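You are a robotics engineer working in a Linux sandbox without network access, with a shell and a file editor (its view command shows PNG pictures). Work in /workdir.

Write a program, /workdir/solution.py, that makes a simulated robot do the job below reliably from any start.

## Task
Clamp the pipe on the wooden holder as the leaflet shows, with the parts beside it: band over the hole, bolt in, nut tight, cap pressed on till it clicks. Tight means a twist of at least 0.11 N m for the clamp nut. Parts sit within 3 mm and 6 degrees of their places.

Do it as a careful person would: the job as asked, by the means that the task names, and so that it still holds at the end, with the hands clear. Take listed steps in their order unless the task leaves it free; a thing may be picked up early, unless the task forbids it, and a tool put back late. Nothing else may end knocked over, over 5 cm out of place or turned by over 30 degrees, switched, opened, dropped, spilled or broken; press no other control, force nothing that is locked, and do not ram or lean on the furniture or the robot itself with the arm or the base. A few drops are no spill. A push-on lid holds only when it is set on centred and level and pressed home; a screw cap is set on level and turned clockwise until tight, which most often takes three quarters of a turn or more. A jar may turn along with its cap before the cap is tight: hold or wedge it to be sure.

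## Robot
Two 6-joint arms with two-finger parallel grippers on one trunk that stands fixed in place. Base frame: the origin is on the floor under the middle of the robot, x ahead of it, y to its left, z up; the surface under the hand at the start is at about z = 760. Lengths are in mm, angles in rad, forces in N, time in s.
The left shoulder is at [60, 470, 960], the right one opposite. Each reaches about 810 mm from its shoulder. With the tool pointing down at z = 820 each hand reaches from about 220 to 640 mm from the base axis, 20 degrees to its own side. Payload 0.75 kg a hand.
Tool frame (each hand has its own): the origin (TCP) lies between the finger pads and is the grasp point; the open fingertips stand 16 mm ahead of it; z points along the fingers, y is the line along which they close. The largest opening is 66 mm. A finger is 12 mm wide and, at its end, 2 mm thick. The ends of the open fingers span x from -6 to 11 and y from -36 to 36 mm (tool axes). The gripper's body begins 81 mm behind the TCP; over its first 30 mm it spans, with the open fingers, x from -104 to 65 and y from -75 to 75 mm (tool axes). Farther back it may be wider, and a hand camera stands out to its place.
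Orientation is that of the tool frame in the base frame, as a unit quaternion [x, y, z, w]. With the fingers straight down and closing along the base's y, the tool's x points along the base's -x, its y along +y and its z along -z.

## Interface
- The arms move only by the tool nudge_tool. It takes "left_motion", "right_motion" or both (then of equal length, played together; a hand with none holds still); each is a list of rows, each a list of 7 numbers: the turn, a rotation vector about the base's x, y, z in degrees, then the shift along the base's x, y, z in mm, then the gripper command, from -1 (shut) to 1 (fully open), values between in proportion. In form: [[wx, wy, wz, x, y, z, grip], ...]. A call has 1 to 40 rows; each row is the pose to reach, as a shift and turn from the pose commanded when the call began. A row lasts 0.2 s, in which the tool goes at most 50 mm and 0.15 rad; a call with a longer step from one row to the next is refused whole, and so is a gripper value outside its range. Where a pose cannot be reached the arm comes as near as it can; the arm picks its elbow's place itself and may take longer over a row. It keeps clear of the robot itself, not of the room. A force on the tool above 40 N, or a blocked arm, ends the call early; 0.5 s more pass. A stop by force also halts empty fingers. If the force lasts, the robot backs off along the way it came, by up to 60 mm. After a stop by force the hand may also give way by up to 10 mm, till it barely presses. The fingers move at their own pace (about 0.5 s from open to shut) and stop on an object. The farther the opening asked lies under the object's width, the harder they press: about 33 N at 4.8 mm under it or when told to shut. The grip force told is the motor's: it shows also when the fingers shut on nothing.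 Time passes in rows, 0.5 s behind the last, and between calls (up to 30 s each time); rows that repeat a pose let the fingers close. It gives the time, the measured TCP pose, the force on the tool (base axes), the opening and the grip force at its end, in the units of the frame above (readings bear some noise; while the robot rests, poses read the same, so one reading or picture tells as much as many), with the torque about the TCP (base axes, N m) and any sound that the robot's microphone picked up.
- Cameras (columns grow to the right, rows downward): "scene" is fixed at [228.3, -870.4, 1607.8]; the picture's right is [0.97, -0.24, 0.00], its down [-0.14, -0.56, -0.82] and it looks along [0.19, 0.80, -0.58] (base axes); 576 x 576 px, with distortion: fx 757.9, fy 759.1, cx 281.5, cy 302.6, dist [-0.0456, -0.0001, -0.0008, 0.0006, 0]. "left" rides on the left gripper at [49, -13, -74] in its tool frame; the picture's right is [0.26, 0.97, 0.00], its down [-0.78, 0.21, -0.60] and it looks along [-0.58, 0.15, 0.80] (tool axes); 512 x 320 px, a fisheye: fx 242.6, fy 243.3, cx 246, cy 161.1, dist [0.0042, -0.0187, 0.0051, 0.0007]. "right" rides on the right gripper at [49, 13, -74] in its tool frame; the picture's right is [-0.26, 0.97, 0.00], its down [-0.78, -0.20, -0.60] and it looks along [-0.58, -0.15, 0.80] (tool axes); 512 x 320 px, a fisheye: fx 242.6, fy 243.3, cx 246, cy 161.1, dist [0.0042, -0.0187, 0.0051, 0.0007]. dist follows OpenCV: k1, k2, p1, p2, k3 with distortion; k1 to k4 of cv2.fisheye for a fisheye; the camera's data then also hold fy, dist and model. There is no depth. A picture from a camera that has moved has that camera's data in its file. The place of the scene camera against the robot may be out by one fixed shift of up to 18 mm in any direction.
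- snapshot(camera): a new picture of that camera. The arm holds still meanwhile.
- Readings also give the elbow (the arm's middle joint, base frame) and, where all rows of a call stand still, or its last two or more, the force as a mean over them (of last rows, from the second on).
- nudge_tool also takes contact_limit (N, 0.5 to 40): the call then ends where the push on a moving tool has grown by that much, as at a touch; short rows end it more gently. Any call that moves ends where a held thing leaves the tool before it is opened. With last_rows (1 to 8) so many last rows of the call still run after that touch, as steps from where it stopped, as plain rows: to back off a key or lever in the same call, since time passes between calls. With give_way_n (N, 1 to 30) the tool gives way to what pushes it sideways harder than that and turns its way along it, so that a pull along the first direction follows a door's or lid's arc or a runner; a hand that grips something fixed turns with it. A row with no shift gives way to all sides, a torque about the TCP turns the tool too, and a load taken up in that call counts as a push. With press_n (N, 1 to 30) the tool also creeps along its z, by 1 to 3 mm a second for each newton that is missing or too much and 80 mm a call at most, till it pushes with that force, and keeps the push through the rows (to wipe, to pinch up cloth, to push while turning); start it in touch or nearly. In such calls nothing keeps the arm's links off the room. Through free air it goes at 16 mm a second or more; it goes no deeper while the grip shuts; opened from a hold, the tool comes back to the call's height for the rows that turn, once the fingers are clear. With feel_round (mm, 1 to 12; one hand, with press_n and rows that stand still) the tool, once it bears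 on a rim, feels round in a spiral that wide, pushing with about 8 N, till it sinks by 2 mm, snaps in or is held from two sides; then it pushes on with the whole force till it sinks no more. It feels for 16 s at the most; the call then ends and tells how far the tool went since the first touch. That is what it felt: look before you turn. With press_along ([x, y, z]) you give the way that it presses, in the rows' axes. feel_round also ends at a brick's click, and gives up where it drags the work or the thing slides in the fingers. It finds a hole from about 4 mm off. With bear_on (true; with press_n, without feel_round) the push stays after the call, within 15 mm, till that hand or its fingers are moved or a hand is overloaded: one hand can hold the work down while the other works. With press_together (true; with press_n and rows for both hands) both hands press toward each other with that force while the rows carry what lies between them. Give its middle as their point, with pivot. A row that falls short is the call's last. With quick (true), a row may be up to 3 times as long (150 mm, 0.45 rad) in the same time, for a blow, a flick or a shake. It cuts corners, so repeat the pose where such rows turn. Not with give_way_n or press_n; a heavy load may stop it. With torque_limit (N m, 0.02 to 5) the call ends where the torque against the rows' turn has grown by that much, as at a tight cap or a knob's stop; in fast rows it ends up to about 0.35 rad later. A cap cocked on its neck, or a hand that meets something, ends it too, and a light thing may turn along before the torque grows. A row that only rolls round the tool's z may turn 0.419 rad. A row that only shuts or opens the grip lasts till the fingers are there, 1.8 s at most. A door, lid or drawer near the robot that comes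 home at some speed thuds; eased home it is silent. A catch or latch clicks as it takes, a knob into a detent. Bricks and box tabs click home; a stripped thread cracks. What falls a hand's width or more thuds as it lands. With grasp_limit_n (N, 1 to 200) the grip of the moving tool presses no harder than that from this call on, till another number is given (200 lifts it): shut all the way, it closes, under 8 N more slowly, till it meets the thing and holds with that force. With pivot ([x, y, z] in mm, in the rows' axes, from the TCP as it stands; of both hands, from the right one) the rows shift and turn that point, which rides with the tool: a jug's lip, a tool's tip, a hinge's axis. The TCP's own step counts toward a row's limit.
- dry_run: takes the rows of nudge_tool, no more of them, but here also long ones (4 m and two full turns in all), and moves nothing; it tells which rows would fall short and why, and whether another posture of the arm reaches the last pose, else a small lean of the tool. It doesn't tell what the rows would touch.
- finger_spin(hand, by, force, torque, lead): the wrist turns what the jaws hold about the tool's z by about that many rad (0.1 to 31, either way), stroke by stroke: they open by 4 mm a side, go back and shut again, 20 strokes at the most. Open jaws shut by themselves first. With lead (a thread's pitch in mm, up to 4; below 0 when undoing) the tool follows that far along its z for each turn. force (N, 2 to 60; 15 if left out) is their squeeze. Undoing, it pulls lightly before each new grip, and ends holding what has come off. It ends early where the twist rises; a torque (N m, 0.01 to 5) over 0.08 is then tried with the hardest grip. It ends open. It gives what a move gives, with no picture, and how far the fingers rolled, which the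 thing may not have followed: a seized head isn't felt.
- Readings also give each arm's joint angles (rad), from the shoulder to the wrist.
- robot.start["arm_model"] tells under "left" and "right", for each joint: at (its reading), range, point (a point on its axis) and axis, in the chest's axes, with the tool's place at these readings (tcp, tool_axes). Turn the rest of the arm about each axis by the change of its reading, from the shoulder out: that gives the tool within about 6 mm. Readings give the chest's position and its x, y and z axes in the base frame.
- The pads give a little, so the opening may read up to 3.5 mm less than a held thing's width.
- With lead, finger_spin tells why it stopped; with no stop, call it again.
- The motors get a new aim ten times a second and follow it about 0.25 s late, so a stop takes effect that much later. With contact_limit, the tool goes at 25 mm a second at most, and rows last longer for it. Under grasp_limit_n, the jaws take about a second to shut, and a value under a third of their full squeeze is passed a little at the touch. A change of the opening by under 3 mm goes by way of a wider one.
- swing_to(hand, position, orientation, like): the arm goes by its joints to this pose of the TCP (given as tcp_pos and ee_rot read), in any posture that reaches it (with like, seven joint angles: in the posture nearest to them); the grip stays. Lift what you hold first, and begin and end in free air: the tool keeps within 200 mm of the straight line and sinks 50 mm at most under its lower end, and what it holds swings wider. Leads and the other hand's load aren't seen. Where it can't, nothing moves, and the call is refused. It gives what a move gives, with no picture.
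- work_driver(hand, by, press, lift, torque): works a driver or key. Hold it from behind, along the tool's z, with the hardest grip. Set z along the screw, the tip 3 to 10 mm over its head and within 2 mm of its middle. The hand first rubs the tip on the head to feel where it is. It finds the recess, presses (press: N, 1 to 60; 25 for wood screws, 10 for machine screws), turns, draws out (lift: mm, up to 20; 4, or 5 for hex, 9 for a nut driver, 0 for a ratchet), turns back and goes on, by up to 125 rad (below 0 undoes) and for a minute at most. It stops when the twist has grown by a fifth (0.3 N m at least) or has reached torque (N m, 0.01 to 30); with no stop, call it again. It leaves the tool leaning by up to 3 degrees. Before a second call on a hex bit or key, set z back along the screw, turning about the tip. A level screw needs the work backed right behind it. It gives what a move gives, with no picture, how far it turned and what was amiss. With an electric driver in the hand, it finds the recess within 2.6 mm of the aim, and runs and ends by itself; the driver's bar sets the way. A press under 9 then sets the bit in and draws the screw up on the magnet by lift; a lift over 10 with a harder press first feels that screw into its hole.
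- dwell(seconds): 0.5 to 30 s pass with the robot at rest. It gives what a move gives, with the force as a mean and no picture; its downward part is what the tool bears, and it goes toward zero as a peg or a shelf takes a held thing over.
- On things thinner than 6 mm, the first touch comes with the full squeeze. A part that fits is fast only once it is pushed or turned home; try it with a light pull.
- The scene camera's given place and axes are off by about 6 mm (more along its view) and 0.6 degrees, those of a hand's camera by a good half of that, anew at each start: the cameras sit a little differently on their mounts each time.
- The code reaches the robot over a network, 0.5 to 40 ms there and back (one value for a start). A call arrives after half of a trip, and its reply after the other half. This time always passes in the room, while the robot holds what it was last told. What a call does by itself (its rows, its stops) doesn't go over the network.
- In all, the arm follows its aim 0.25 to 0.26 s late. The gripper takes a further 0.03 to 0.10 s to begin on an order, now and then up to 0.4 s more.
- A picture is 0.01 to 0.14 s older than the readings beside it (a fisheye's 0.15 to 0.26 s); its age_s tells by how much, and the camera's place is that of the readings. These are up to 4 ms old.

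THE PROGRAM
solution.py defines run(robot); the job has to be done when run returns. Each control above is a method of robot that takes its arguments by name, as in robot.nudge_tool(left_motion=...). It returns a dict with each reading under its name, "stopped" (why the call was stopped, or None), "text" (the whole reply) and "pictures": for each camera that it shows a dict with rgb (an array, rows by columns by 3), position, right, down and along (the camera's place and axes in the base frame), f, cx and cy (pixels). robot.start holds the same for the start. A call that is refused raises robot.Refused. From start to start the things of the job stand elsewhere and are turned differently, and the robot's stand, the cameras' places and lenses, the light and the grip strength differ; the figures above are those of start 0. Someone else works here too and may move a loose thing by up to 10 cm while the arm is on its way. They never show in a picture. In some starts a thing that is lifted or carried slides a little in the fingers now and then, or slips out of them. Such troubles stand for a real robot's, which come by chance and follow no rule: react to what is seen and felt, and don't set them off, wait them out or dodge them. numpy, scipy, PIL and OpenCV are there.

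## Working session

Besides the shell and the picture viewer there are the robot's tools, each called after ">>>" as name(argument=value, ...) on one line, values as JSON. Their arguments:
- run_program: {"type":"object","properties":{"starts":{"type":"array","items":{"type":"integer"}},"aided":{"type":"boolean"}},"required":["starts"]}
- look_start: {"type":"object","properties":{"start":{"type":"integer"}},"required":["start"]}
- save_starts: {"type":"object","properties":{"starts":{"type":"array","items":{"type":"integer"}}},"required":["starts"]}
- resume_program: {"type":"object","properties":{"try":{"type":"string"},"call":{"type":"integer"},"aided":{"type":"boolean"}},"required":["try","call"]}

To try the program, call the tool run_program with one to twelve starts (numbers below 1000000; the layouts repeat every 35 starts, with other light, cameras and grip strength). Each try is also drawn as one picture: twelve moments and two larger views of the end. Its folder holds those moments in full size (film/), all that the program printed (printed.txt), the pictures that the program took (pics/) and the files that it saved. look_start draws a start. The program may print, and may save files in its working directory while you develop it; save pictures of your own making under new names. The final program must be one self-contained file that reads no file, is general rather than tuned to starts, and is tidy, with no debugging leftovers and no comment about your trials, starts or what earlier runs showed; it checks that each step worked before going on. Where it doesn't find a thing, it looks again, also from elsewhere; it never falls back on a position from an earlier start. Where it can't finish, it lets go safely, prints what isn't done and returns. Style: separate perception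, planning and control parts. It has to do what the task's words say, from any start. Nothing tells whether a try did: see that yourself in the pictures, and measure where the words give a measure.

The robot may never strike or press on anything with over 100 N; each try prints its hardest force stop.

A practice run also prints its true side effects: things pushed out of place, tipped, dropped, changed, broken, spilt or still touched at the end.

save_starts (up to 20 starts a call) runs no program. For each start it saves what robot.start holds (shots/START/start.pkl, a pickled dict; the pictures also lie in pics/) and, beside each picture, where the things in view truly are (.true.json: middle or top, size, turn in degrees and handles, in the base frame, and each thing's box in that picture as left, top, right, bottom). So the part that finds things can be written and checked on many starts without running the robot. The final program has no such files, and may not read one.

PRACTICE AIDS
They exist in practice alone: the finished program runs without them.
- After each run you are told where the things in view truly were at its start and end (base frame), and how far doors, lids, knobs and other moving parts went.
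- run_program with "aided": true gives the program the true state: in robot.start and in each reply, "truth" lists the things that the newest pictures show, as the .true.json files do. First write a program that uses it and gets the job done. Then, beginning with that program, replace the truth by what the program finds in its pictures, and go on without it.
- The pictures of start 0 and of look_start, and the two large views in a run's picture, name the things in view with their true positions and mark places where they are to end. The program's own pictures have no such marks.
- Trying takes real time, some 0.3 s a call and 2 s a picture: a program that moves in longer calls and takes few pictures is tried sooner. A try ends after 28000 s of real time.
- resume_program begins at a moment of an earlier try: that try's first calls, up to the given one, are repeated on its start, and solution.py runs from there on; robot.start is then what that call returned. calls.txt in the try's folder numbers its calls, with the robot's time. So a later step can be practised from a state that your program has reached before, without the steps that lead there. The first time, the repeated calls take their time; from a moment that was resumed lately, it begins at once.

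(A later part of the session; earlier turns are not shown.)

```bash
cd /workdir && cat src/f_eyes.py src/h_plan.py src/i_grasp.py
```

```text
# ======================================================================================
# Perception: looking at things with the hands' cameras
# ======================================================================================


class Eyes:
    """Takes pictures and brings what they show into the belief."""

    def __init__(self, robot, belief, arms):
        self.robot, self.belief, self.arms = robot, belief, arms

    def picture(self, side, data=None):
        """A picture of a hand's camera; open fingers in it show how the camera is mounted."""
        data = data or self.robot.snapshot(camera=side)['pictures'][side]
        picture, camera, gap = Picture(data), side + ' camera', self.arms[side].gap
        picture.side, picture.camera = side, camera
        if gap > 20 and not self.arms[side].holding:
            fit = locate(picture, finger_edges(gap), self.belief.at(side, camera),
                         self.belief.doubt(side, camera) + spread(0.3, 0.1), tries=600, keep=1)
            if fit.support > 0.5:
                self.belief.learn(camera, side, fit.at, 0.3 * fit.info, 0.3 * fit.pull)
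        picture._maps.clear()
        mask_fingers(picture, self.belief.at(camera, side), gap)
        return picture

    def fit(self, picture, name, extra=0.0):
        belief, camera = self.belief, picture.camera
        others = [(belief.at(other, name), SHAPES[other]) for other in SHAPES
                  if other != name and other in belief.slots]
        hand = other_side(picture.side)
        others.append((belief.at(hand, name), hand_solids(self.arms[hand].gap)))
        return locate(picture, SHAPES[name], belief.at(name, camera),
                      1.5 * belief.doubt(name, camera) + FIT_ERROR + extra, others)

    def see(self, picture, name, least=0.3):
        """Looks for a thing where it is believed to be; tells whether it was there."""
        fit = self.fit(picture, name)
        seen = fit.support > least and fit.count >= 20
        if seen:
            self.belief.learn(picture.camera, name, fit.at, fit.info, fit.pull)
        return seen

    def look(self, side, *names, least=0.25):
        """Takes a picture and tells which of the things it shows where they should be."""
        picture = self.picture(side)
        return [name for name in names if self.see(picture, name, least)]

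    def find_holder(self, picture):
        """Searches the whole table for the holder."""
        back, found = inverse(self.belief.at(picture.camera)), []
        cov = np.diag([22, 22, 4, 1.5 * DEG, 1.5 * DEG, 5 * DEG]) ** 2
        for x in range(420, 601, 60):
            for y in range(-60, 321, 60):
                at = back @ pose((x, y, TABLE_Z))
                if picture.shows(picture.project(apply(at, [(0, 60, 50), (0, -60, 50)]))).any():
                    found += search(picture, HOLDER, at, cov, keep=1)
        fits = [locate(picture, HOLDER, at, spread(4, 2))
                for _, at in sorted(found, key=lambda f: -f[0])[:3]]
        fit = max(fits, key=lambda f: (f.support - 0.2) * f.count ** 0.5, default=None)
        if fit is None or fit.support < 0.36 or fit.count < 80:
            return False
        seen = inverse(back) @ fit.at
        self.belief.put('holder', None, pose((*seen[:2, 3], TABLE_Z), turn(Z * yaw_of(seen))),
                        np.diag([100, 100, 0.3, 1e-4, 1e-4, 0.2]) ** 2)
        self.belief.learn(picture.camera, 'holder', fit.at, fit.info, fit.pull)
        return True

# ======================================================================================
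# Planning: what is in the way, routes, and places to look from
# ======================================================================================

def balls(radius, *spans):
    """Balls (x, y, z, radius) on a grid; each span is a value or (first, last, count)."""
    grid = np.meshgrid(*(np.linspace(*s) if np.ndim(s) else s for s in spans))
    return np.c_[np.reshape(grid, (3, -1)).T, np.full(grid[0].size, radius)]


BULK = {
    'holder': np.vstack([balls(14, 0, (-66, 150, 16), PIPE_Z),
                         balls(9, (-52, -29, 3), (-20, 20, 4), BLOCK_Z - 9),
                         balls(9, (-54, 27, 6), (-102, 142, 16), 9),
                         balls(11, (-20, 20, 3), (78, 128, 2), 28)]),
    'band': np.vstack([balls(16, 0, (-26, 26, 5), 0), balls(8, (-41, -20, 3), (-8, 8, 3), 0)]),
    'bolt': np.vstack([balls(10, 0, 0, 1), balls(5.5, 0, 0, (12, 25, 3))]),
    'nut': balls(8.3, 0, 0, 1.5),
    'cap': balls(17.5, 0, 0, (4, 12, 2)),
    'socket': balls(10.5, 0, 0, (5, 56, 6)),
}
HAND_BULK = np.vstack([balls(32, 0, (-30, 30, 2), -10), balls(58, (-60, 25, 3), 0, -105),
                       balls(52, 0, (-40, 40, 2), -85), balls(58, 0, 0, -160)])


def hand_boxes(side, gap):
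    """The hand as boxes in the tool frame: their middles and half sizes."""
    g, c = gap / 2, -13 if side == 'left' else 13
    spans = [((-32, 32), (-75, 75), (-115, -78)), ((-104, -30), (-32, 32), (-140, -81)),
             ((30, 66), (c - 19, c + 19), (-115, -66)), ((-38, 38), (-38, 38), (-235, -110))]
    for x, out, z in (((-4, 10), 6, (7, TIP_Z)), ((-8, 12), 11, (-5, 7)), ((-14, 16), 18, (-20, -5)),
                      ((-21, 21), 27, (-40, -20)), ((-28, 26), 42, (-80, -40))):
        spans += [(x, (g, g + out), z), (x, (-g - out, -g), z)]
    spans = np.array(spans, float)
    return spans.mean(2), (spans[..., 1] - spans[..., 0]) / 2


class Planner:
    """Answers where an arm can go, from the belief."""

    def __init__(self, belief, arms):
        self.belief, self.arms = belief, arms
        self.booked = {side: [] for side in SIDES}   # postures that an arm is about to take

    def obstacles(self, side, ignore=()):
        belief, other = self.belief, other_side(side)
        found = [np.c_[apply(belief.at(name), bulk[:, :3]), bulk[:, 3]]
                 for name, bulk in BULK.items()
                 if name in belief.slots and name not in ignore and belief.parents[name] != side]
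        for q in [] if 'arm' in ignore else [belief.joints[other], *self.booked[other]]:
            tool, places, _ = chain(other, q)
            limbs = np.vstack([along_line(a, b, 50)[0] for a, b in zip(places[1:3], places[2:4])])
            found += [np.c_[apply(tool, HAND_BULK[:, :3]), HAND_BULK[:, 3]],
                      np.c_[limbs, np.full(len(limbs), 65)]]
        return np.vstack(found)

    def room(self, side, tools, gap=None, ignore=(), tips=True):
        """The least distance of the hand from the table and all things, for each pose."""
        tools = np.reshape(tools, (-1, 4, 4))
        middles, halves = hand_boxes(side, self.arms[side].gap if gap is None else gap)
        up = tools[:, 2, :3]
        heights = tools[:, 2, 3:] + up @ middles.T - np.abs(up) @ halves.T - TABLE_Z
        least = (heights if tips else heights[:, middles[:, 2] < -20]).min(1)
        things = self.obstacles(side, ignore)
        for i, tool in enumerate(tools):
            local = (things[:, :3] - tool[:3, 3]) @ tool[:3, :3]
            near = np.abs(local + (20, 0, 105)).max(1) < 190 + things[:, 3]
            if near.any():
                outside = np.maximum(np.abs(local[near, None] - middles) - halves, 0)
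                least[i] = min(least[i], (np.sqrt((outside ** 2).sum(2)).min(1) - things[near, 3]).min())
        return least

    def load_room(self, side, tools):
        """The same for what the hand holds."""
        name = self.arms[side].holding
        if not name:
            return np.full(len(tools), np.inf)
        bulk, things = BULK[name], self.obstacles(side)
        local = apply(self.belief.at(name, side), bulk[:, :3])
        least = []
        for tool in tools:
            points = apply(tool, local)
            apart = np.linalg.norm(points[:, None] - things[:, :3], axis=2) - things[:, 3]
            least.append((np.minimum(apart.min(1), points[:, 2] - TABLE_Z) - bulk[:, 3]).min())
        return np.array(least)

    def reaches(self, side, tools):
        return joint_room(self.belief.joints_for(side, tools))

    def _sweep(self, side, a, b):
        way = np.linalg.norm(forward(side, a)[:3, 3] - forward(side, b)[:3, 3])
        n = int(max(way / 28, np.abs(b - a).sum() / 0.14, np.linalg.norm(b[:3] - a[:3]) / 0.06)) + 1
        return list(np.linspace(a, b, n + 1)[1:])

    def route(self, side, goal, margin=22.0):
        """Joint readings that lead to a pose, over the things where the direct way is tight."""
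        belief, start = self.belief, self.belief.joints[side]
        end = belief.joints_for(side, goal)
        ends = [belief.at(side), goal]
        best = (-np.inf, None)
        for height, back in ((None, 0), (0, 0), (880, 0), (930, 0), (930, 60), (990, 60), (990, 140)):
            stops = [start, end]
            if height is not None:
                over = [pose((-back, 0, max(35, height - t[2, 3]))) @ t for t in ends]
                stops[1:1] = np.clip(belief.joints_for(side, over), JOINT_LOW, JOINT_HIGH)
            path = sum((self._sweep(side, a, b) for a, b in zip(stops, stops[1:])), [])
            tools = np.array(ends + [belief.tool_at(side, q) for q in path])
            room = np.minimum(self.room(side, tools), self.load_room(side, tools))
            wanted = np.min([np.full(len(tools), margin)] + [
                room[i] - 2 + 0.2 * np.linalg.norm(tools[:, :3, 3] - tools[i, :3, 3], axis=1)
                for i in (0, 1)], 0)
            spare = (room - wanted).min()
            if spare >= 0:
                return path
            best = max(best, (spare, path), key=lambda option: option[0])
        return best[1]

    def view(self, side, target, distance, bearing=None, dip=45.0, stiffness=1.0):
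        """A pose from which the camera sees a point, as near the wanted way as can be."""
        belief, rng = self.belief, np.random.default_rng(1)
        if bearing is None:
            bearing = np.arctan2(*(target - SHOULDERS[side])[1::-1]) / DEG * 0.7
        off = rng.standard_normal((500, 4)) * rng.uniform(0.1, 1, (500, 1)) * (45, 20, 18, 0.6)
        off[:, 3] = np.abs(off[:, 3])
        dips = np.clip(dip + off[:, 1], 10, 88)
        rot = Rotation.from_euler('ZYX', np.c_[bearing + off[:, 0], dips, off[:, 2]], True).as_matrix()
        cameras = np.tile(np.eye(4), (len(off), 1, 1))
        cameras[:, :3, :3] = rot @ np.array([Y, Z, X]).T
        cameras[:, :3, 3] = target - rot[..., 0] * distance * (1 + off[:, 3:])
        tools = cameras @ belief.at(side, side + ' camera')
        cost = ((off / (40 / stiffness, 20 / stiffness, 25, 0.25)) ** 2).sum(1)
        q = belief.joints_for(side, tools)
        cost[(joint_room(q) < 0.02) | (np.abs(q[:, 3]) > 1.7)] = np.inf
        other = other_side(side)
        in_way = hand_solids(self.arms[other].gap)
        for i in np.argsort(cost):
            spot, eye = apply(belief.at(None, other), [target, cameras[i, :3, 3]])
            if np.isfinite(cost[i]) and self.room(side, tools[i])[0] > 25 \
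                    and not any(solid.hides(spot[None], eye, 0)[0] for solid in in_way):
                return tools[i]
        return None

# ======================================================================================
# Planning: how each part is held, and which arm does the work
# ======================================================================================

BOLT_X = SLOT_END - 5.2            # the bolt's axis when it is home in the slots
BAND_OFF = PIPE_END - 38           # the band's middle when it just meets the pipe
CAP_HOME = PIPE_END + 22           # the cap's rim when it is pressed home


class Grasp:
    """The tool's pose in a part's frame, given by the point of the pads that meets a spot."""

    def __init__(self, spot, rot, pad, opening, cost):
        self.at, self.opening, self.cost = pose(spot - rot @ pad, rot), opening, cost


def band_grasps():
    for end, lean, roll, flip in itertools.product((-1, 1), (0, 12, 24, 34), (-11, -3, 5), (-1, 1)):
        rot = turn(-Y * roll * DEG) @ turn(-X * end * lean * DEG) @ turn(Z * flip * np.pi / 2) @ DOWN
        yield Grasp(Y * end * 23, rot, (1.5, 0, 10.5), 44,
                    ((lean - 20) / 25) ** 2 + ((roll + 8) / 16) ** 2 + 0.5 * (flip != end))


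def bolt_grasps():
    for yaw, lean in itertools.product((0, 22, 45, 68), (0, 7, 14)):
        rot = turn(Z * yaw * DEG) @ turn(-Y * lean * DEG) @ DOWN
        yield Grasp(Z * (22 + lean / 12), rot, (2.5, 0, TIP_Z), 26, (lean / 9) ** 2 + 0.3 * (yaw > 0))


def nut_grasps():
    for lean in (0, 4, 8, 20):
        rot = turn(-Y * lean * DEG) @ DOWN
        yield Grasp(Z * (1.6 + lean / 12), rot, (1, 0, TIP_Z), 28, (lean / 5) ** 2)


def cap_grasps():
    for lean in (-50, -40, -30, -22, 22, 30, 38):
        rot = turn(Y * lean * DEG) @ DOWN
        yield Grasp(Z * 17, rot, (1.5, 0, 8), 50, ((abs(lean) - 25) / 20) ** 2)


def turns(count):
    return np.array([spin(Z, 2 * np.pi * k / count) for k in range(count)])


GRASPS = {'band': list(band_grasps()), 'bolt': list(bolt_grasps()), 'nut': list(nut_grasps()),
          'cap': list(cap_grasps())}
ALIKE = {'band': turns(1), 'bolt': turns(4), 'nut': turns(6), 'cap': turns(24)}
ALIKE_AT_WORK = dict(ALIKE, nut=turns(24))
CAP_ON_PIPE = ON_PIPE @ spin(X, np.pi / 2)
WORK = {   # where each part goes on the holder, from the start of its way to its place
    'band': [pose((0, y, PIPE_Z)) for y in (BAND_OFF - 12, -60, 0)],
    'bolt': [pose((x, 0, BLOCK_Z)) for x in (-64, BOLT_X)],
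    'nut': [pose((BOLT_X, 0, z)) for z in (BLOCK_Z + BOLT_H + 8, PIPE_Z + LUG_TOP)],
    'cap': [pose((0, y, 0)) @ CAP_ON_PIPE for y in (PIPE_END - 12, CAP_HOME)],
}


class Chooser:
    """Chooses arms, grasps, and places on the table where a part can change hands."""

    def __init__(self, belief, planner):
        self.belief, self.planner = belief, planner

    def strain(self, side, tools):
        """How awkward poses are for an arm: stretched, twisted, or out of reach."""
        q = self.belief.joints_for(side, tools)
        cost = (np.maximum(0, 1.0 - q[..., 2]) / 0.3) ** 2 + (q[..., 3] / 1.2) ** 2 \
            + ((q[..., 5] - 0.5 * q[..., 0]) / 2.2) ** 2 + (np.maximum(0, 0.5 - q[..., 4]) / 0.2) ** 2
        return np.where(joint_room(q) < 0, np.inf, cost)

    def best_turn(self, side, name, places, alike, held, opening, ignore):
        """The (cost, turn) of the part that suits the arm best at all of these places."""
        tools = np.asarray(places)[None] @ alike[:, None] @ held
        costs = self.strain(side, tools).max(1)
        best = (np.inf, None)
        for i in np.argsort(costs):
            if costs[i] >= best[0]:
                break
            room = self.planner.room(side, tools[i], opening, (name, 'arm', *ignore), tips=False).min()
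            if room > 1.5:
                best = min(best, (costs[i] + (max(0, 14 - room) / 7) ** 2, alike[i]), key=lambda b: b[0])
        return best

    def at_work(self, side, name, held, opening):
        places = self.belief.at('holder') @ WORK[name]
        ignore = ('band', 'bolt') if name in ('bolt', 'nut') else ()
        return self.best_turn(side, name, places, ALIKE_AT_WORK[name], held, opening, ignore)

    def at_rest(self, side, name, at, grasp):
        return self.best_turn(side, name, [at, pose(30 * Z) @ at], ALIKE[name], grasp.at,
                              grasp.opening, ())

    def workers(self, name):
        """All (cost, side, grasp) with which the part can be brought to its place, best first."""
        options = [(g.cost + self.at_work(side, name, g.at, g.opening)[0], side, g)
                   for side in SIDES for g in GRASPS[name]]
        return sorted((o for o in options if np.isfinite(o[0])), key=lambda o: o[0])

    def taker(self, name, at, options, limit=np.inf):
        """The best (cost, side, grasp, turn) of the options for taking the part from a pose."""
        best = (limit, None, None, None)
        for cost, side, grasp in options:
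            if cost < best[0]:
                more, alike = self.at_rest(side, name, at, grasp)
                best = min(best, (cost + more, side, grasp, alike), key=lambda b: b[0])
        return best

    def free_spots(self, name):
        """Resting poses with room all round, the roomiest first."""
        holder = self.belief.at('holder')[:3, 3]
        spots = np.array([on_table(name, x, holder[1] + y, yaw * DEG)
                          for x in range(320, 601, 30) for y in range(-300, 151, 30)
                          for yaw in ((-35, 0, 35) if name == 'band' else (0,))])
        things, bulk = self.planner.obstacles('left', (name, 'arm')), BULK[name]
        room = np.array([(np.linalg.norm(apply(at, bulk[:, :3])[:, None] - things[:, :3], axis=2)
                          - things[:, 3] - bulk[:, 3:]).min() for at in spots])
        return spots[room > 22], room[room > 22]

    def plan(self, name):
        """(side, grasp, turn, stop); stop is a pose to set the part down at first, or None."""
        here, workers = self.belief.at(name), self.workers(name)
        cost, *direct = self.taker(name, here, workers)
        best = (cost, (*direct, None))
        if workers and cost > workers[0][0] + DETOUR:
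            carriers = [(0.3 * g.cost + more, side, g, alike) for side in SIDES for g in GRASPS[name]
                        for more, alike in [self.at_rest(side, name, here, g)] if np.isfinite(more)]
            carriers = sorted(carriers, key=lambda c: c[0])[:6]
            spots, room = self.free_spots(name)
            guess = (np.maximum(0, 60 - room) / 25) ** 2
            for options in (workers[:8], carriers):
                guess = guess + np.min([o[0] + self.strain(o[1], spots[:, None] @ ALIKE[name] @ o[2].at)
                                        .min(1) for o in options] + [np.full(len(spots), np.inf)], 0)
            for i in np.argsort(guess)[:12]:
                second = self.taker(name, spots[i], workers[:8])[0] + (max(0, 60 - room[i]) / 25) ** 2
                for first, side, grasp, alike in carriers:
                    more, there = self.at_rest(side, name, spots[i], grasp)
                    total = DETOUR + 0.5 * (first + more) + second
                    if total < best[0]:
                        best = (total, (side, grasp, alike, spots[i] @ there @ inverse(alike)))
        return best[1] if np.isfinite(best[0]) else None


DETOUR = 3.0   # what setting a part down on the way is held to cost
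```

```bash
cd /workdir && cat src/k_control.py src/m_handling.py hooks.py x6.py build.py show.py
```

```text
# ======================================================================================
# Control
# ======================================================================================

PLAY = np.array([5.0, 11, 7.5, 2.2, 1.0, 5.0]) * 1e-3   # an aim leads by this before its joint moves
SCATTER = np.array([1.2, 1.7, 2.5, 0, 0, 0]) * 1e-3      # how surely a big joint stops where it should
OPEN_GAP = 66.0
STILL = (np.zeros(3), np.zeros(3))


def sag(q):
    """How far gravity pulls the joints from their aims."""
    return np.array([0, 0.012 * np.sin(q[1] + 0.2) + 0.010 * np.sin(q[1] + q[2]), 0.009, 0, 0, 0])


class Arm:
    """Moves one arm; poses are true poses of the tool in the base frame.

    The joints are springs with friction. lead tells how far each spring is wound; it is learned
    anew in free air and only reckoned on while the hand touches something.
    """

    def __init__(self, robot, belief, side):
        self.robot, self.belief, self.side = robot, belief, side
        self.lead, self.holding = np.zeros(6), None
        self.reply = robot.start
        self.grip = float(np.clip(2 * self.gap / OPEN_GAP - 1, -1, 1))
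        picture = Picture(robot.start['pictures'][side])
        belief.add_arm(side, self._read(), inverse(forward(side, self._read())) @ picture.told)
        self.target = self.q

    @property
    def q(self):
        return self.belief.joints[self.side]

    @property
    def tool(self):
        return self.belief.at(self.side)

    @property
    def gap(self):
        return self.reply[self.side + '_finger_gap']

    @property
    def force(self):
        return np.array(self.reply[self.side + '_contact_force'])

    def _read(self):
        """The joint angles, refined by the finer reading of the tool's place."""
        q = joints_of(self.side, self.reply)
        tool, _, motion = chain(self.side, q)
        rate = motion[:3] - skew(tool[:3, 3]) @ motion[3:]
        miss = self.reply[self.side + '_tcp_pos'] - tool[:3, 3]
        return q + rate.T @ np.linalg.solve(rate @ rate.T + 200 ** 2 * np.eye(3), miss)

    def take(self, reply, aim=None, touching=False):
        """Takes in a reply; aim is where the joints were last told to go, if that is known."""
        self.reply, before = reply, self.q
        q = self._read()
        self.belief.moved(self.side, q)
        if aim is None:
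            self.lead, self.target = np.zeros(6), q
            return
        self.lead = aim + sag(q) - q
        if not touching:
            way = q - before
            self.lead = np.where(np.abs(way) > 0.0022, np.sign(way) * PLAY,
                                 np.clip(self.lead, -PLAY, PLAY))

    def _nudge(self, rows, **options):
        rows = [[*map(float, np.r_[np.degrees(r), s]), self.grip] for r, s in rows]
        return self.robot.nudge_tool(**{self.side + '_motion': rows}, **options)

    def _aim_at(self, aims, touching=False, **options):
        """Plays joint aims as rows; tells whether they all ran."""
        steps = [self.q + self.lead - sag(self.q)]
        for aim in aims:
            way = twist_of(inverse(forward(self.side, steps[-1])) @ forward(self.side, aim))
            n = int(max(np.linalg.norm(way[:3]) / 42, np.linalg.norm(way[3:]) / 0.135)) + 1
            steps += list(np.linspace(steps[-1], aim, n + 1)[1:])
        for first in range(0, len(steps) - 1, 40):
            start, *tools = (forward(self.side, aim) for aim in steps[first:first + 41])
            reply = self._nudge([(rotvec_of(t[:3, :3] @ start[:3, :3].T), t[:3, 3] - start[:3, 3])
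                                 for t in tools], **options)
            if reply['stopped']:
                self.take(reply)
                return False
        self.take(reply, aims[-1], touching)
        return True

    def follow(self, path, rest=0, touching=False, **options):
        """Goes through joint readings, leading each joint by the play of its friction."""
        last, lead, aims = self.target if touching else self.q, np.clip(self.lead, -PLAY, PLAY), []
        for q in path:
            lead = lead + (np.sign(q - last) * PLAY - lead) * np.minimum(0.9, np.abs(q - last) / 0.002)
            lead = np.where(q == last, 0.6 * lead, lead)
            last = self.target = q
            aims.append(q + lead - sag(q))
        return self._aim_at(aims + aims[-1:] * rest, touching, **options)

    def line(self, goals, pace=20.0, touching=False, **options):
        """Goes straight to a pose, or through several, by pace mm a row."""
        tools = [self.belief.tool_at(self.side, self.target) if touching else self.tool]
        for goal in np.reshape(goals, (-1, 4, 4)):
            start = tools[-1]
            way = twist_of(inverse(start) @ goal)
            n = int(max(np.linalg.norm(way[:3]), 120 * np.linalg.norm(way[3:])) / pace) + 1
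            tools += [slerp(start, goal, (k + 1) / n) for k in range(n)]
        return self.follow(self.belief.joints_for(self.side, tools[1:]), touching=touching, **options)

    def _errors(self, goal, point):
        """A point's miss of its goal, with turns counted at 30 mm, and its rate by the joints."""
        tool, motion = self.tool, chain(self.side, self.q + self.belief.values[self.side + ' arm'])[2]
        spot = apply(tool, point)
        return np.r_[apply(goal, point) - spot, 30 * rotvec_of(goal[:3, :3] @ tool[:3, :3].T)], \
            np.vstack([motion[:3] - skew(spot) @ motion[3:], 30 * motion[3:]])

    def miss(self, goal, point=(0, 0, TIP_Z)):
        return np.linalg.norm(self._errors(goal, point)[0])

    def settle(self, goal, within=1.0, point=(0, 0, TIP_Z), tries=8):
        """Corrects what friction leaves over, sparing the big joints where the wrist will do."""
        for attempt in range(tries):
            miss, rate = self._errors(goal, point)
            if np.linalg.norm(miss) < within * (1 + 0.08 * attempt):
                return True
            options = []
            for used in itertools.product((0, 1), (0, 1), (0, 1), [1], [1], [1]):
                moves = rate * used
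                step = np.linalg.solve(moves.T @ moves + 12 ** 2 * np.eye(6), moves.T @ miss) * used
                left = np.sum((miss - rate @ step) ** 2) + np.sum((moves * SCATTER) ** 2)
                options.append((left, step))
            step = min(options, key=lambda option: option[0])[1]
            step[2] = max(step[2], min(0, STRAIGHTEST - self.q[2]))
            n = int(np.abs(step).sum() / 0.06) + 1
            self.follow(np.linspace(self.q, self.q + step, n + 1)[1:])
        return self.miss(goal, point) < 1.7 * within

    def relax(self):
        """Unwinds the joints, so that the hand stays where it is when it lets go."""
        self.target = self.q
        return self._aim_at([self.q - sag(self.q)] * 2, touching=True)

    def set_gap(self, gap, rows=2, **options):
        self.grip = float(np.clip(2 * gap / OPEN_GAP - 1, -1, 1))
        self._aim_at([self.q + self.lead - sag(self.q)] * rows, touching=True, **options)
        return self.gap

    def press(self, rows, **options):
        """One of the robot's own pressing moves."""
        self.take(self._nudge(rows, **options))
        return self.reply['text']

# ======================================================================================
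# Control: moving, looking, taking and setting down
# ======================================================================================

WIDTHS = {'band': 31.5, 'bolt': 9.5, 'nut': 14.3, 'cap': 33.0}
RESTING = np.diag([0, 0, 1 / 0.2, 1 / 0.004, 1 / 0.004, 0]) ** 2   # what lying on a surface tells


class Trouble(Exception):
    """A step did not work."""


class Hands:
    """Both arms with their cameras, and what they do with any part."""

    def __init__(self, robot):
        self.robot, self.belief = robot, Belief()
        self.arms = {side: Arm(robot, self.belief, side) for side in SIDES}
        self.eyes = Eyes(robot, self.belief, self.arms)
        self.planner = Planner(self.belief, self.arms)
        self.chooser = Chooser(self.belief, self.planner)

    def go(self, side, goal):
        if not self.arms[side].follow(self.planner.route(side, goal), rest=2):
            raise Trouble(f'the {side} arm was stopped on its way')

    def park(self, side):
        home = pose((290, 340 if side == 'left' else -330, 1040), DOWN)
        if self.arms[side].miss(home) > 40:
            self.go(side, home)

    def make_way(self, side, tools):
        """Books these poses for an arm, and parks the other one if it is near them."""
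        other = other_side(side)
        self.planner.booked[side] = list(self.belief.joints_for(side, tools))
        if self.planner.room(other, self.arms[other].tool, ignore=BULK)[0] < 25:
            self.park(other)

    def view(self, side, point, distance, *way):
        """Brings a camera to where it sees a point; tells whether there is such a place."""
        goal = self.planner.view(side, point, distance, *way)
        if goal is not None:
            self.go(side, goal)
        return goal is not None

    def pick(self, side, name, grasp, alike):
        arm, belief = self.arms[side], self.belief

        def goal(back=0.0):
            return pose(0.5 * back * Z) @ belief.at(name) @ alike @ grasp.at @ pose(-0.5 * back * Z)

        self.planner.booked[other_side(side)] = []
        self.make_way(side, [goal(60), goal()])
        arm.set_gap(grasp.opening + 12, 1)
        self.go(side, goal(60))
        for back in (25, 8):
            if not self.eyes.look(side, name):
                raise Trouble(f'the {name} is not where it was')
            arm.line(goal(back), 12)
            arm.settle(goal(back), 0.3 + back / 10)
        arm.set_gap(grasp.opening, 1)
        self.eyes.look(side, name)
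        arm.line(goal(2.5), 4)
        arm.settle(goal(1.5), 0.7, tries=4)
        arm.line(goal(), 4, touching=True)
        arm.set_gap(0, 3)
        if abs(arm.gap + 1 - WIDTHS[name]) > 3:
            raise Trouble(f'the fingers did not get the {name}')
        arm.holding = name
        belief.hang(name, side)
        belief.loosen(name, spread(1.0, 2.0))
        arm.line(pose(35 * Z) @ arm.tool, 9, rest=2)
        if not self.eyes.look(side, name):
            raise Trouble(f'the {name} is not in the fingers as it should be')

    def let_go(self, side, parent, opening):
        arm, name = self.arms[side], self.arms[side].holding
        arm.relax()
        arm.set_gap(opening)
        arm.holding = None
        self.belief.hang(name, parent)
        self.belief.loosen(name, spread(0.8, 2.0))

    def back_off(self, side, way=45.0):
        arm = self.arms[side]
        arm.line(pose(0.5 * way * Z) @ arm.tool @ pose(-0.5 * way * Z), 8, rest=1)

    def held_at(self, side, at):
        """The tool's pose that brings the held part to a pose."""
        return at @ self.belief.at(side, self.arms[side].holding)

    def put_down(self, side, at, opening):
        arm, name = self.arms[side], self.arms[side].holding
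        self.make_way(side, [self.held_at(side, at)])
        self.go(side, self.held_at(side, pose(25 * Z) @ at))
        self.eyes.look(side, name)
        arm.line(self.held_at(side, pose(8 * Z) @ at), 6)
        arm.settle(self.held_at(side, pose(6 * Z) @ at), 1.5)
        arm.line(self.held_at(side, pose(-2.5 * Z) @ at), 2, touching=True)
        self.let_go(side, None, opening)
        self.belief.learn(None, name, at, RESTING)
        self.back_off(side)

    def fetch(self, name):
        """Gets a part into a hand that can bring it to its place; returns the side and grasp."""
        for _ in range(3):
            plan = self.chooser.plan(name)
            if plan is None:
                raise Trouble(f'no arm can bring the {name} to its place')
            side, grasp, alike, stop = plan
            self.pick(side, name, grasp, alike)
            if stop is None:
                return side, grasp
            self.put_down(side, stop, grasp.opening)
        raise Trouble(f'the {name} did not get to the right hand')
# ---------------- dev hooks ----------------
import pickle as _pk, copy as _copy, time as _time
np.set_printoptions(precision=2,suppress=True,linewidth=200)
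import builtins as _bi
_logf=open('log.txt','w')
def print(*a,**k): _bi.print(*a,**k,file=_logf); _logf.flush()
_D=dict(grip={},log=[],n=0,pics=[],truth={},calls=0,states={})
class _Robot:
    def __init__(s,r): _D['log'].append(('start',{},{a:b for a,b in r.start.items() if a not in('pictures','truth')})); s._r=r; s.start=r.start; s.Refused=r.Refused; s._note(r.start)
    def _note(s,rep):
        for t in rep.get('truth',[]) or []: _D['truth'][t['name']]=t
    def __getattr__(s,k):
        f=getattr(s._r,k)
        def g(**kw):
            _D['calls']+=1
            rep=f(**kw); s._note(rep); _D['log'].append((k,kw,{a:b for a,b in rep.items() if a not in('pictures','truth')}))
            head=' '.join(l for l in rep['text'].split('\n') if not l.startswith(('time_s','left_','right_','chest')))
            if k!='snapshot' and (rep['stopped'] or head): print('  #%d %s: %s | %s'%(_D['calls'],k,'',head[:400].replace('\n',' ')))
            return rep
        return g
_pic0=Eyes.picture
def _picture(self,side,data=None):
    data=data or self.robot.snapshot(camera=side)['pictures'][side]
    p=_pic0(self,side,data); p.no=_D['calls']; p.side=side
    p.rec=dict(no=p.no,side=side,data=data,gap=self.arms[side].gap,before=_copy.deepcopy(self.belief),after=_copy.deepcopy(self.belief),fits={},truth=dict(_D['truth']))
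    _D['pics'].append(p.rec); return p
Eyes.picture=_picture
_fit0=Eyes.fit
def _fit(self,picture,name,*a,**k):
    f=_fit0(self,picture,name,*a,**k); picture.rec['fits'][name]=f; return f
Eyes.fit=_fit
_see0=Eyes.see
def _see(self,picture,name,*a,**k):
    pre=self.belief.at(name,picture.camera); ok=_see0(self,picture,name,*a,**k); f=picture.rec['fits'].get(name)
    d=twist_of(inverse(pre)@self.belief.at(name,picture.camera))
    B=self.belief;par=B.parents[name];x=''
    if name!='holder' and 'holder' in B.slots:
        h=B.at(name,'holder')
        if np.abs(h[:2,3]).max()<150 and par is not None: x+=' H '+_tw(h)+' sd'+_v(np.sqrt(np.diag(B.doubt(name,'holder')))*[1,1,1,57,57,57])
        if par in SIDES and name in _D['grip']: x+=' slip '+_tw(inverse(_D['grip'][name])@B.at(name,par))
    if f: print('  #%d %s %s %s %.2f n%d d %.1f %.1f%s'%(picture.no,picture.side[0],name,'ok' if ok else 'NO',f.support,f.count,np.linalg.norm(d[:3]),np.linalg.norm(d[3:])/DEG,x))
    picture.rec['after']=_copy.deepcopy(self.belief); return ok
Eyes.see=_see
def _save(): _pk.dump(_D['log'],open('calls.pkl','wb'));_pk.dump([dict(r,before=r['before'].__dict__,after=r['after'].__dict__,fits={k:v.__dict__ for k,v in r['fits'].items()}) for r in _D['pics']],open('pics.pkl','wb'))
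def _v(v): return '('+' '.join('%.1f'%x for x in v)+')'
def _tw(t): d=twist_of(t); return _v(d[:3])+_v(d[3:]/DEG)
def _truth(word): return [t for n,t in _D['truth'].items() if word in n and 'spare' not in n][0]
def _layout():
    import json
    nut=_truth('nut')['centre']
    for s in json.load(open('/workdir/holder_true.json')):
        tt=[t for c in('scene','left','right') for t in json.load(open(f'/workdir/shots/{s}/pics/000_{c}.true.json'))['things'] if t['name']=='clamp nut']
        if np.allclose(tt[0]['centre'],nut,atol=1.5): return int(s)


_hang0=Belief.hang
def _hang(self,name,parent):
    _hang0(self,name,parent)
    if parent in SIDES: _D['grip'][name]=self.at(name,parent)
Belief.hang=_hang
def _wrap(cls,k,show):
    f=getattr(cls,k)
    def g(self,*a,**kw):
        n=_D['calls'];r=f(self,*a,**kw);t=show(self,r,_D['calls']-n,*a,**kw)
        if t: print('  #%d %s %s'%(_D['calls'],k,t))
        return r
    setattr(cls,k,g)
def _err(s,goal):
    goal=np.reshape(goal,(-1,4,4))[-1]
    return _v(s.tool[:3,3]-goal[:3,3])+_v(rotvec_of(s.tool[:3,:3]@goal[:3,:3].T)/DEG)+' F'+_v(s.force)
_wrap(Arm,'settle',lambda s,r,n,goal,*a,**k:'%s %s n%d q2 %.2f %s'%(s.side[0],r,n,s.q[2],_err(s,goal)) if n>0 else '')
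_wrap(Arm,'line',lambda s,r,n,goal,*a,**k:'%s %s'%(s.side[0],_err(s,goal)) if k.get('touching') else '')
_wrap(Arm,'set_gap',lambda s,r,n,*a,**k:'%s %.1f f %.1f F%s'%(s.side[0],r,s.reply[s.side+'_finger_force'],_v(s.force)))
def _truths(B):
    for n,w in(('bolt','bolt'),('nut','nut'),('cap','end cap'),('socket','tall socket'),('band','band')):
        t=_truth(w);at=on_table(n,*t['centre'][:2],(t['yaw']+90*(n=='band'))*DEG)
        if n=='band': at[:2,3]+=16*at[:2,0]
        B.put(n,None,at,np.diag([3,3,.2,.004,.004,.02 if n!='band' else .05])**2)
def run(robot):
    try: _run(_Robot(robot))
    finally: _save()
def _prelude(robot):
    H=Hands(robot);B,A,E,P,C=H.belief,H.arms,H.eyes,H.planner,H.chooser
    lay=_layout();print('layout',lay)
    print(E.find_holder(E.picture('left',robot.start['pictures']['left'])),B.at('holder')[:3,3])
    _truths(B)
    at=lambda *p:apply(B.at('holder'),p)
    H.park('left')
    for br,dip in((20,50),(60,40)):
        H.view('right',at(-20,-20,40),200,br,dip);E.look('right','holder')
    H.park('right')
    for br,dip in((-10,50),(-60,40)):
        H.view('left',at(-20,-20,40),200,br,dip);E.look('left','holder')
    return H,lay,at
def _band(H,at):
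    B,A,E,P,C=H.belief,H.arms,H.eyes,H.planner,H.chooser
    side,g=H.fetch('band');arm=A[side];o=other_side(side);print('BAND',side,GRASPS['band'].index(g))
    def aim(y,z=0,nose=0,roll=0): return H.held_at(side,B.at('holder')@pose((0,y+38,PIPE_Z+z))@spin(X,-nose*DEG)@pose(-38*Y)@spin(Y,roll*DEG))
    H.make_way(side,[aim(BAND_OFF-12,0,13),aim(-60),aim(0)])
    H.go(side,aim(BAND_OFF-16,2,13));B.loosen('band',spread(.3,1));E.look(side,'holder','band')
    tip=lambda:apply(B.at('band',side),(0,38,0))
    H.view(o,at(0,PIPE_END+10,PIPE_Z),190,-45 if o=='left' else 30,30);E.look(o,'holder','band')
    for k in range(3):
        arm.line(aim(BAND_OFF-8,1.5,13),4)
        arm.settle(aim(BAND_OFF-7,1.5,13),1,tip());E.look(o,'holder','band');E.look(side,'holder','band')
        arm.settle(aim(BAND_OFF-6,1.5,13),0.8,tip())
        arm.line([aim(BAND_OFF+2,1.5,13),aim(BAND_OFF+5,-2,12),aim(BAND_OFF+9,-1.5,4),aim(BAND_OFF+16,-0.5,0)],2,touching=True,rest=1);B.loosen('band',spread(.5,1.5));E.look(o,'holder','band')
        if B.at('band','holder')[1,3]>BAND_OFF+7: break
        arm.line(aim(BAND_OFF-8,1.5,13),4,touching=True)
    else: raise Trouble('entry')
    arm.line(aim(-50,-.5,0,2),5,touching=True,rest=1);B.loosen('band',spread(.5,1));E.look(o,'holder','band')
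    y=0
    for k in range(4):
        arm.line(aim(y,-.5),5,touching=True,rest=2);B.loosen('band',spread(.3,.5));E.look(o,'holder','band')
        if k==0: E.look(side,'holder','band')
        e=B.at('band','holder')[1,3]
        if abs(e)<1: break
        y-=e*0.8
    H.let_go(side,'holder',44);B.learn('holder','band',pose((0,0,49.3))@spin(Y,-5*DEG),np.diag([9,0,9,1e4,0,1e4]));B.loosen('band',spread(.1,[0,5,0]))
    H.back_off(side);E.look(side,'holder','band');E.look(o,'holder','band');print(_truth('band'))
    P.booked[side]=[]
def _bolt(H,at,lay):
    B,A,E,P,C=H.belief,H.arms,H.eyes,H.planner,H.chooser
    side,g=H.fetch('bolt');arm=A[side];o=other_side(side);print('BOLT',side,GRASPS['bolt'].index(g),_truth('short carriage'))
    al=C.at_work(side,'bolt',B.at(side,'bolt'),g.opening)[1]
    def aim(x,z=0,lean=0): return H.held_at(side,B.at('holder')@pose((x,B.at('band','holder')[1,3],BLOCK_Z+z))@spin(Y,lean*DEG)@al)
    tip=lambda:B.at('bolt',side)[:3,3]
    H.make_way(side,[aim(-60),aim(BOLT_X)])
    H.go(side,aim(-62,25));E.look(side,'holder','band','bolt')
    arm.line(aim(-60,6),5);arm.settle(aim(-60,5),1.2,tip())
    H.view(o,at(-45,0,45),150,-80 if o=='left' else 70,20,2);E.look(o,'holder','band','bolt');E.look(side,'holder','band','bolt')
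    arm.settle(aim(-59,3),0.7,tip())
    for x in(-58,-53,-49,-45,-40,-35,-30):
        arm.line(aim(x,-2),1.5,touching=True,rest=2);B.loosen('bolt',spread(.5,2));B.loosen('band',spread([0,.5,0],[0,2,0]));E.look(o,'holder','band','bolt')
    H.let_go(side,'holder',26);H.back_off(side);E.look(side,'holder','band','bolt');E.look(o,'holder','band','bolt');print(_truth('short carriage'),_truth('band'))
    P.booked[side]=[]
def _run(robot):
    H,lay,at=_prelude(robot)
    try:
        _band(H,at);_bolt(H,at,lay)
    except Trouble as e: print('TROUBLE',e)
import glob,sys
src=''.join(open(f).read() for f in sorted(glob.glob('/workdir/src/[a-z]_*.py')))
for f in sys.argv[1:]: src+='\n\n'+open(f).read()
open('/workdir/solution.py','w').write(src)
compile(src,'solution.py','exec')
"""python3 show.py rundir [first last | n1,n2] [scale] [zoom name]"""
from dev import *
import sys
def loadrun(d):
    R=pickle.load(open(d+'/pics.pkl','rb'))
    for r in R:
        for k in('before','after'):
            b=Belief();b.__dict__.update(r[k]);r[k]=b
    return R
def recpic(r):
    p=Picture(r['data']);p.camera=r['side']+' camera';mask_fingers(p,r['before'].at(p.camera,r['side']),r['gap']);return p
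def items(r,names=None,which='after'):
    B=r[which];cam=r['side']+' camera';N=[n for n in SHAPES if n in B.slots]
    return [(SHAPES[n],B.at(n,cam),[(B.at(o,n),SHAPES[o]) for o in N if o!=n],(0,0,255) if n!='holder' else (255,0,0)) for n in (names or r['fits']) if n in N]
if __name__=='__main__':
    R=loadrun(sys.argv[1]);sel=sys.argv[2];zoom=sys.argv[3] if len(sys.argv)>3 else None
    if '-' in sel: a,b=map(int,sel.split('-'));R=[r for r in R if a<=r['no']<=b]
    else: R=[r for r in R if r['no'] in list(map(int,sel.split(',')))]
    ims=[];raw=os.environ.get('RAW');sc=float(os.environ.get('SC',3 if zoom else 1))
    for r in R:
        p=recpic(r);it=[] if raw else items(r)
        if zoom:
            c=p.project(apply(r['after'].at(zoom.split(':')[0],p.camera),eval(zoom.split(':')[1]) if ':' in zoom else [0,0,0]))
            ims.append(draw(p,it,sc,c,(400,320),'%d %s'%(r['no'],r['side'])))
        else: ims.append(draw(p,it,sc,label='%d %s'%(r['no'],r['side'])))
    sheet(ims,min(len(ims),int(os.environ.get('COLS',4 if zoom else 3))))
```

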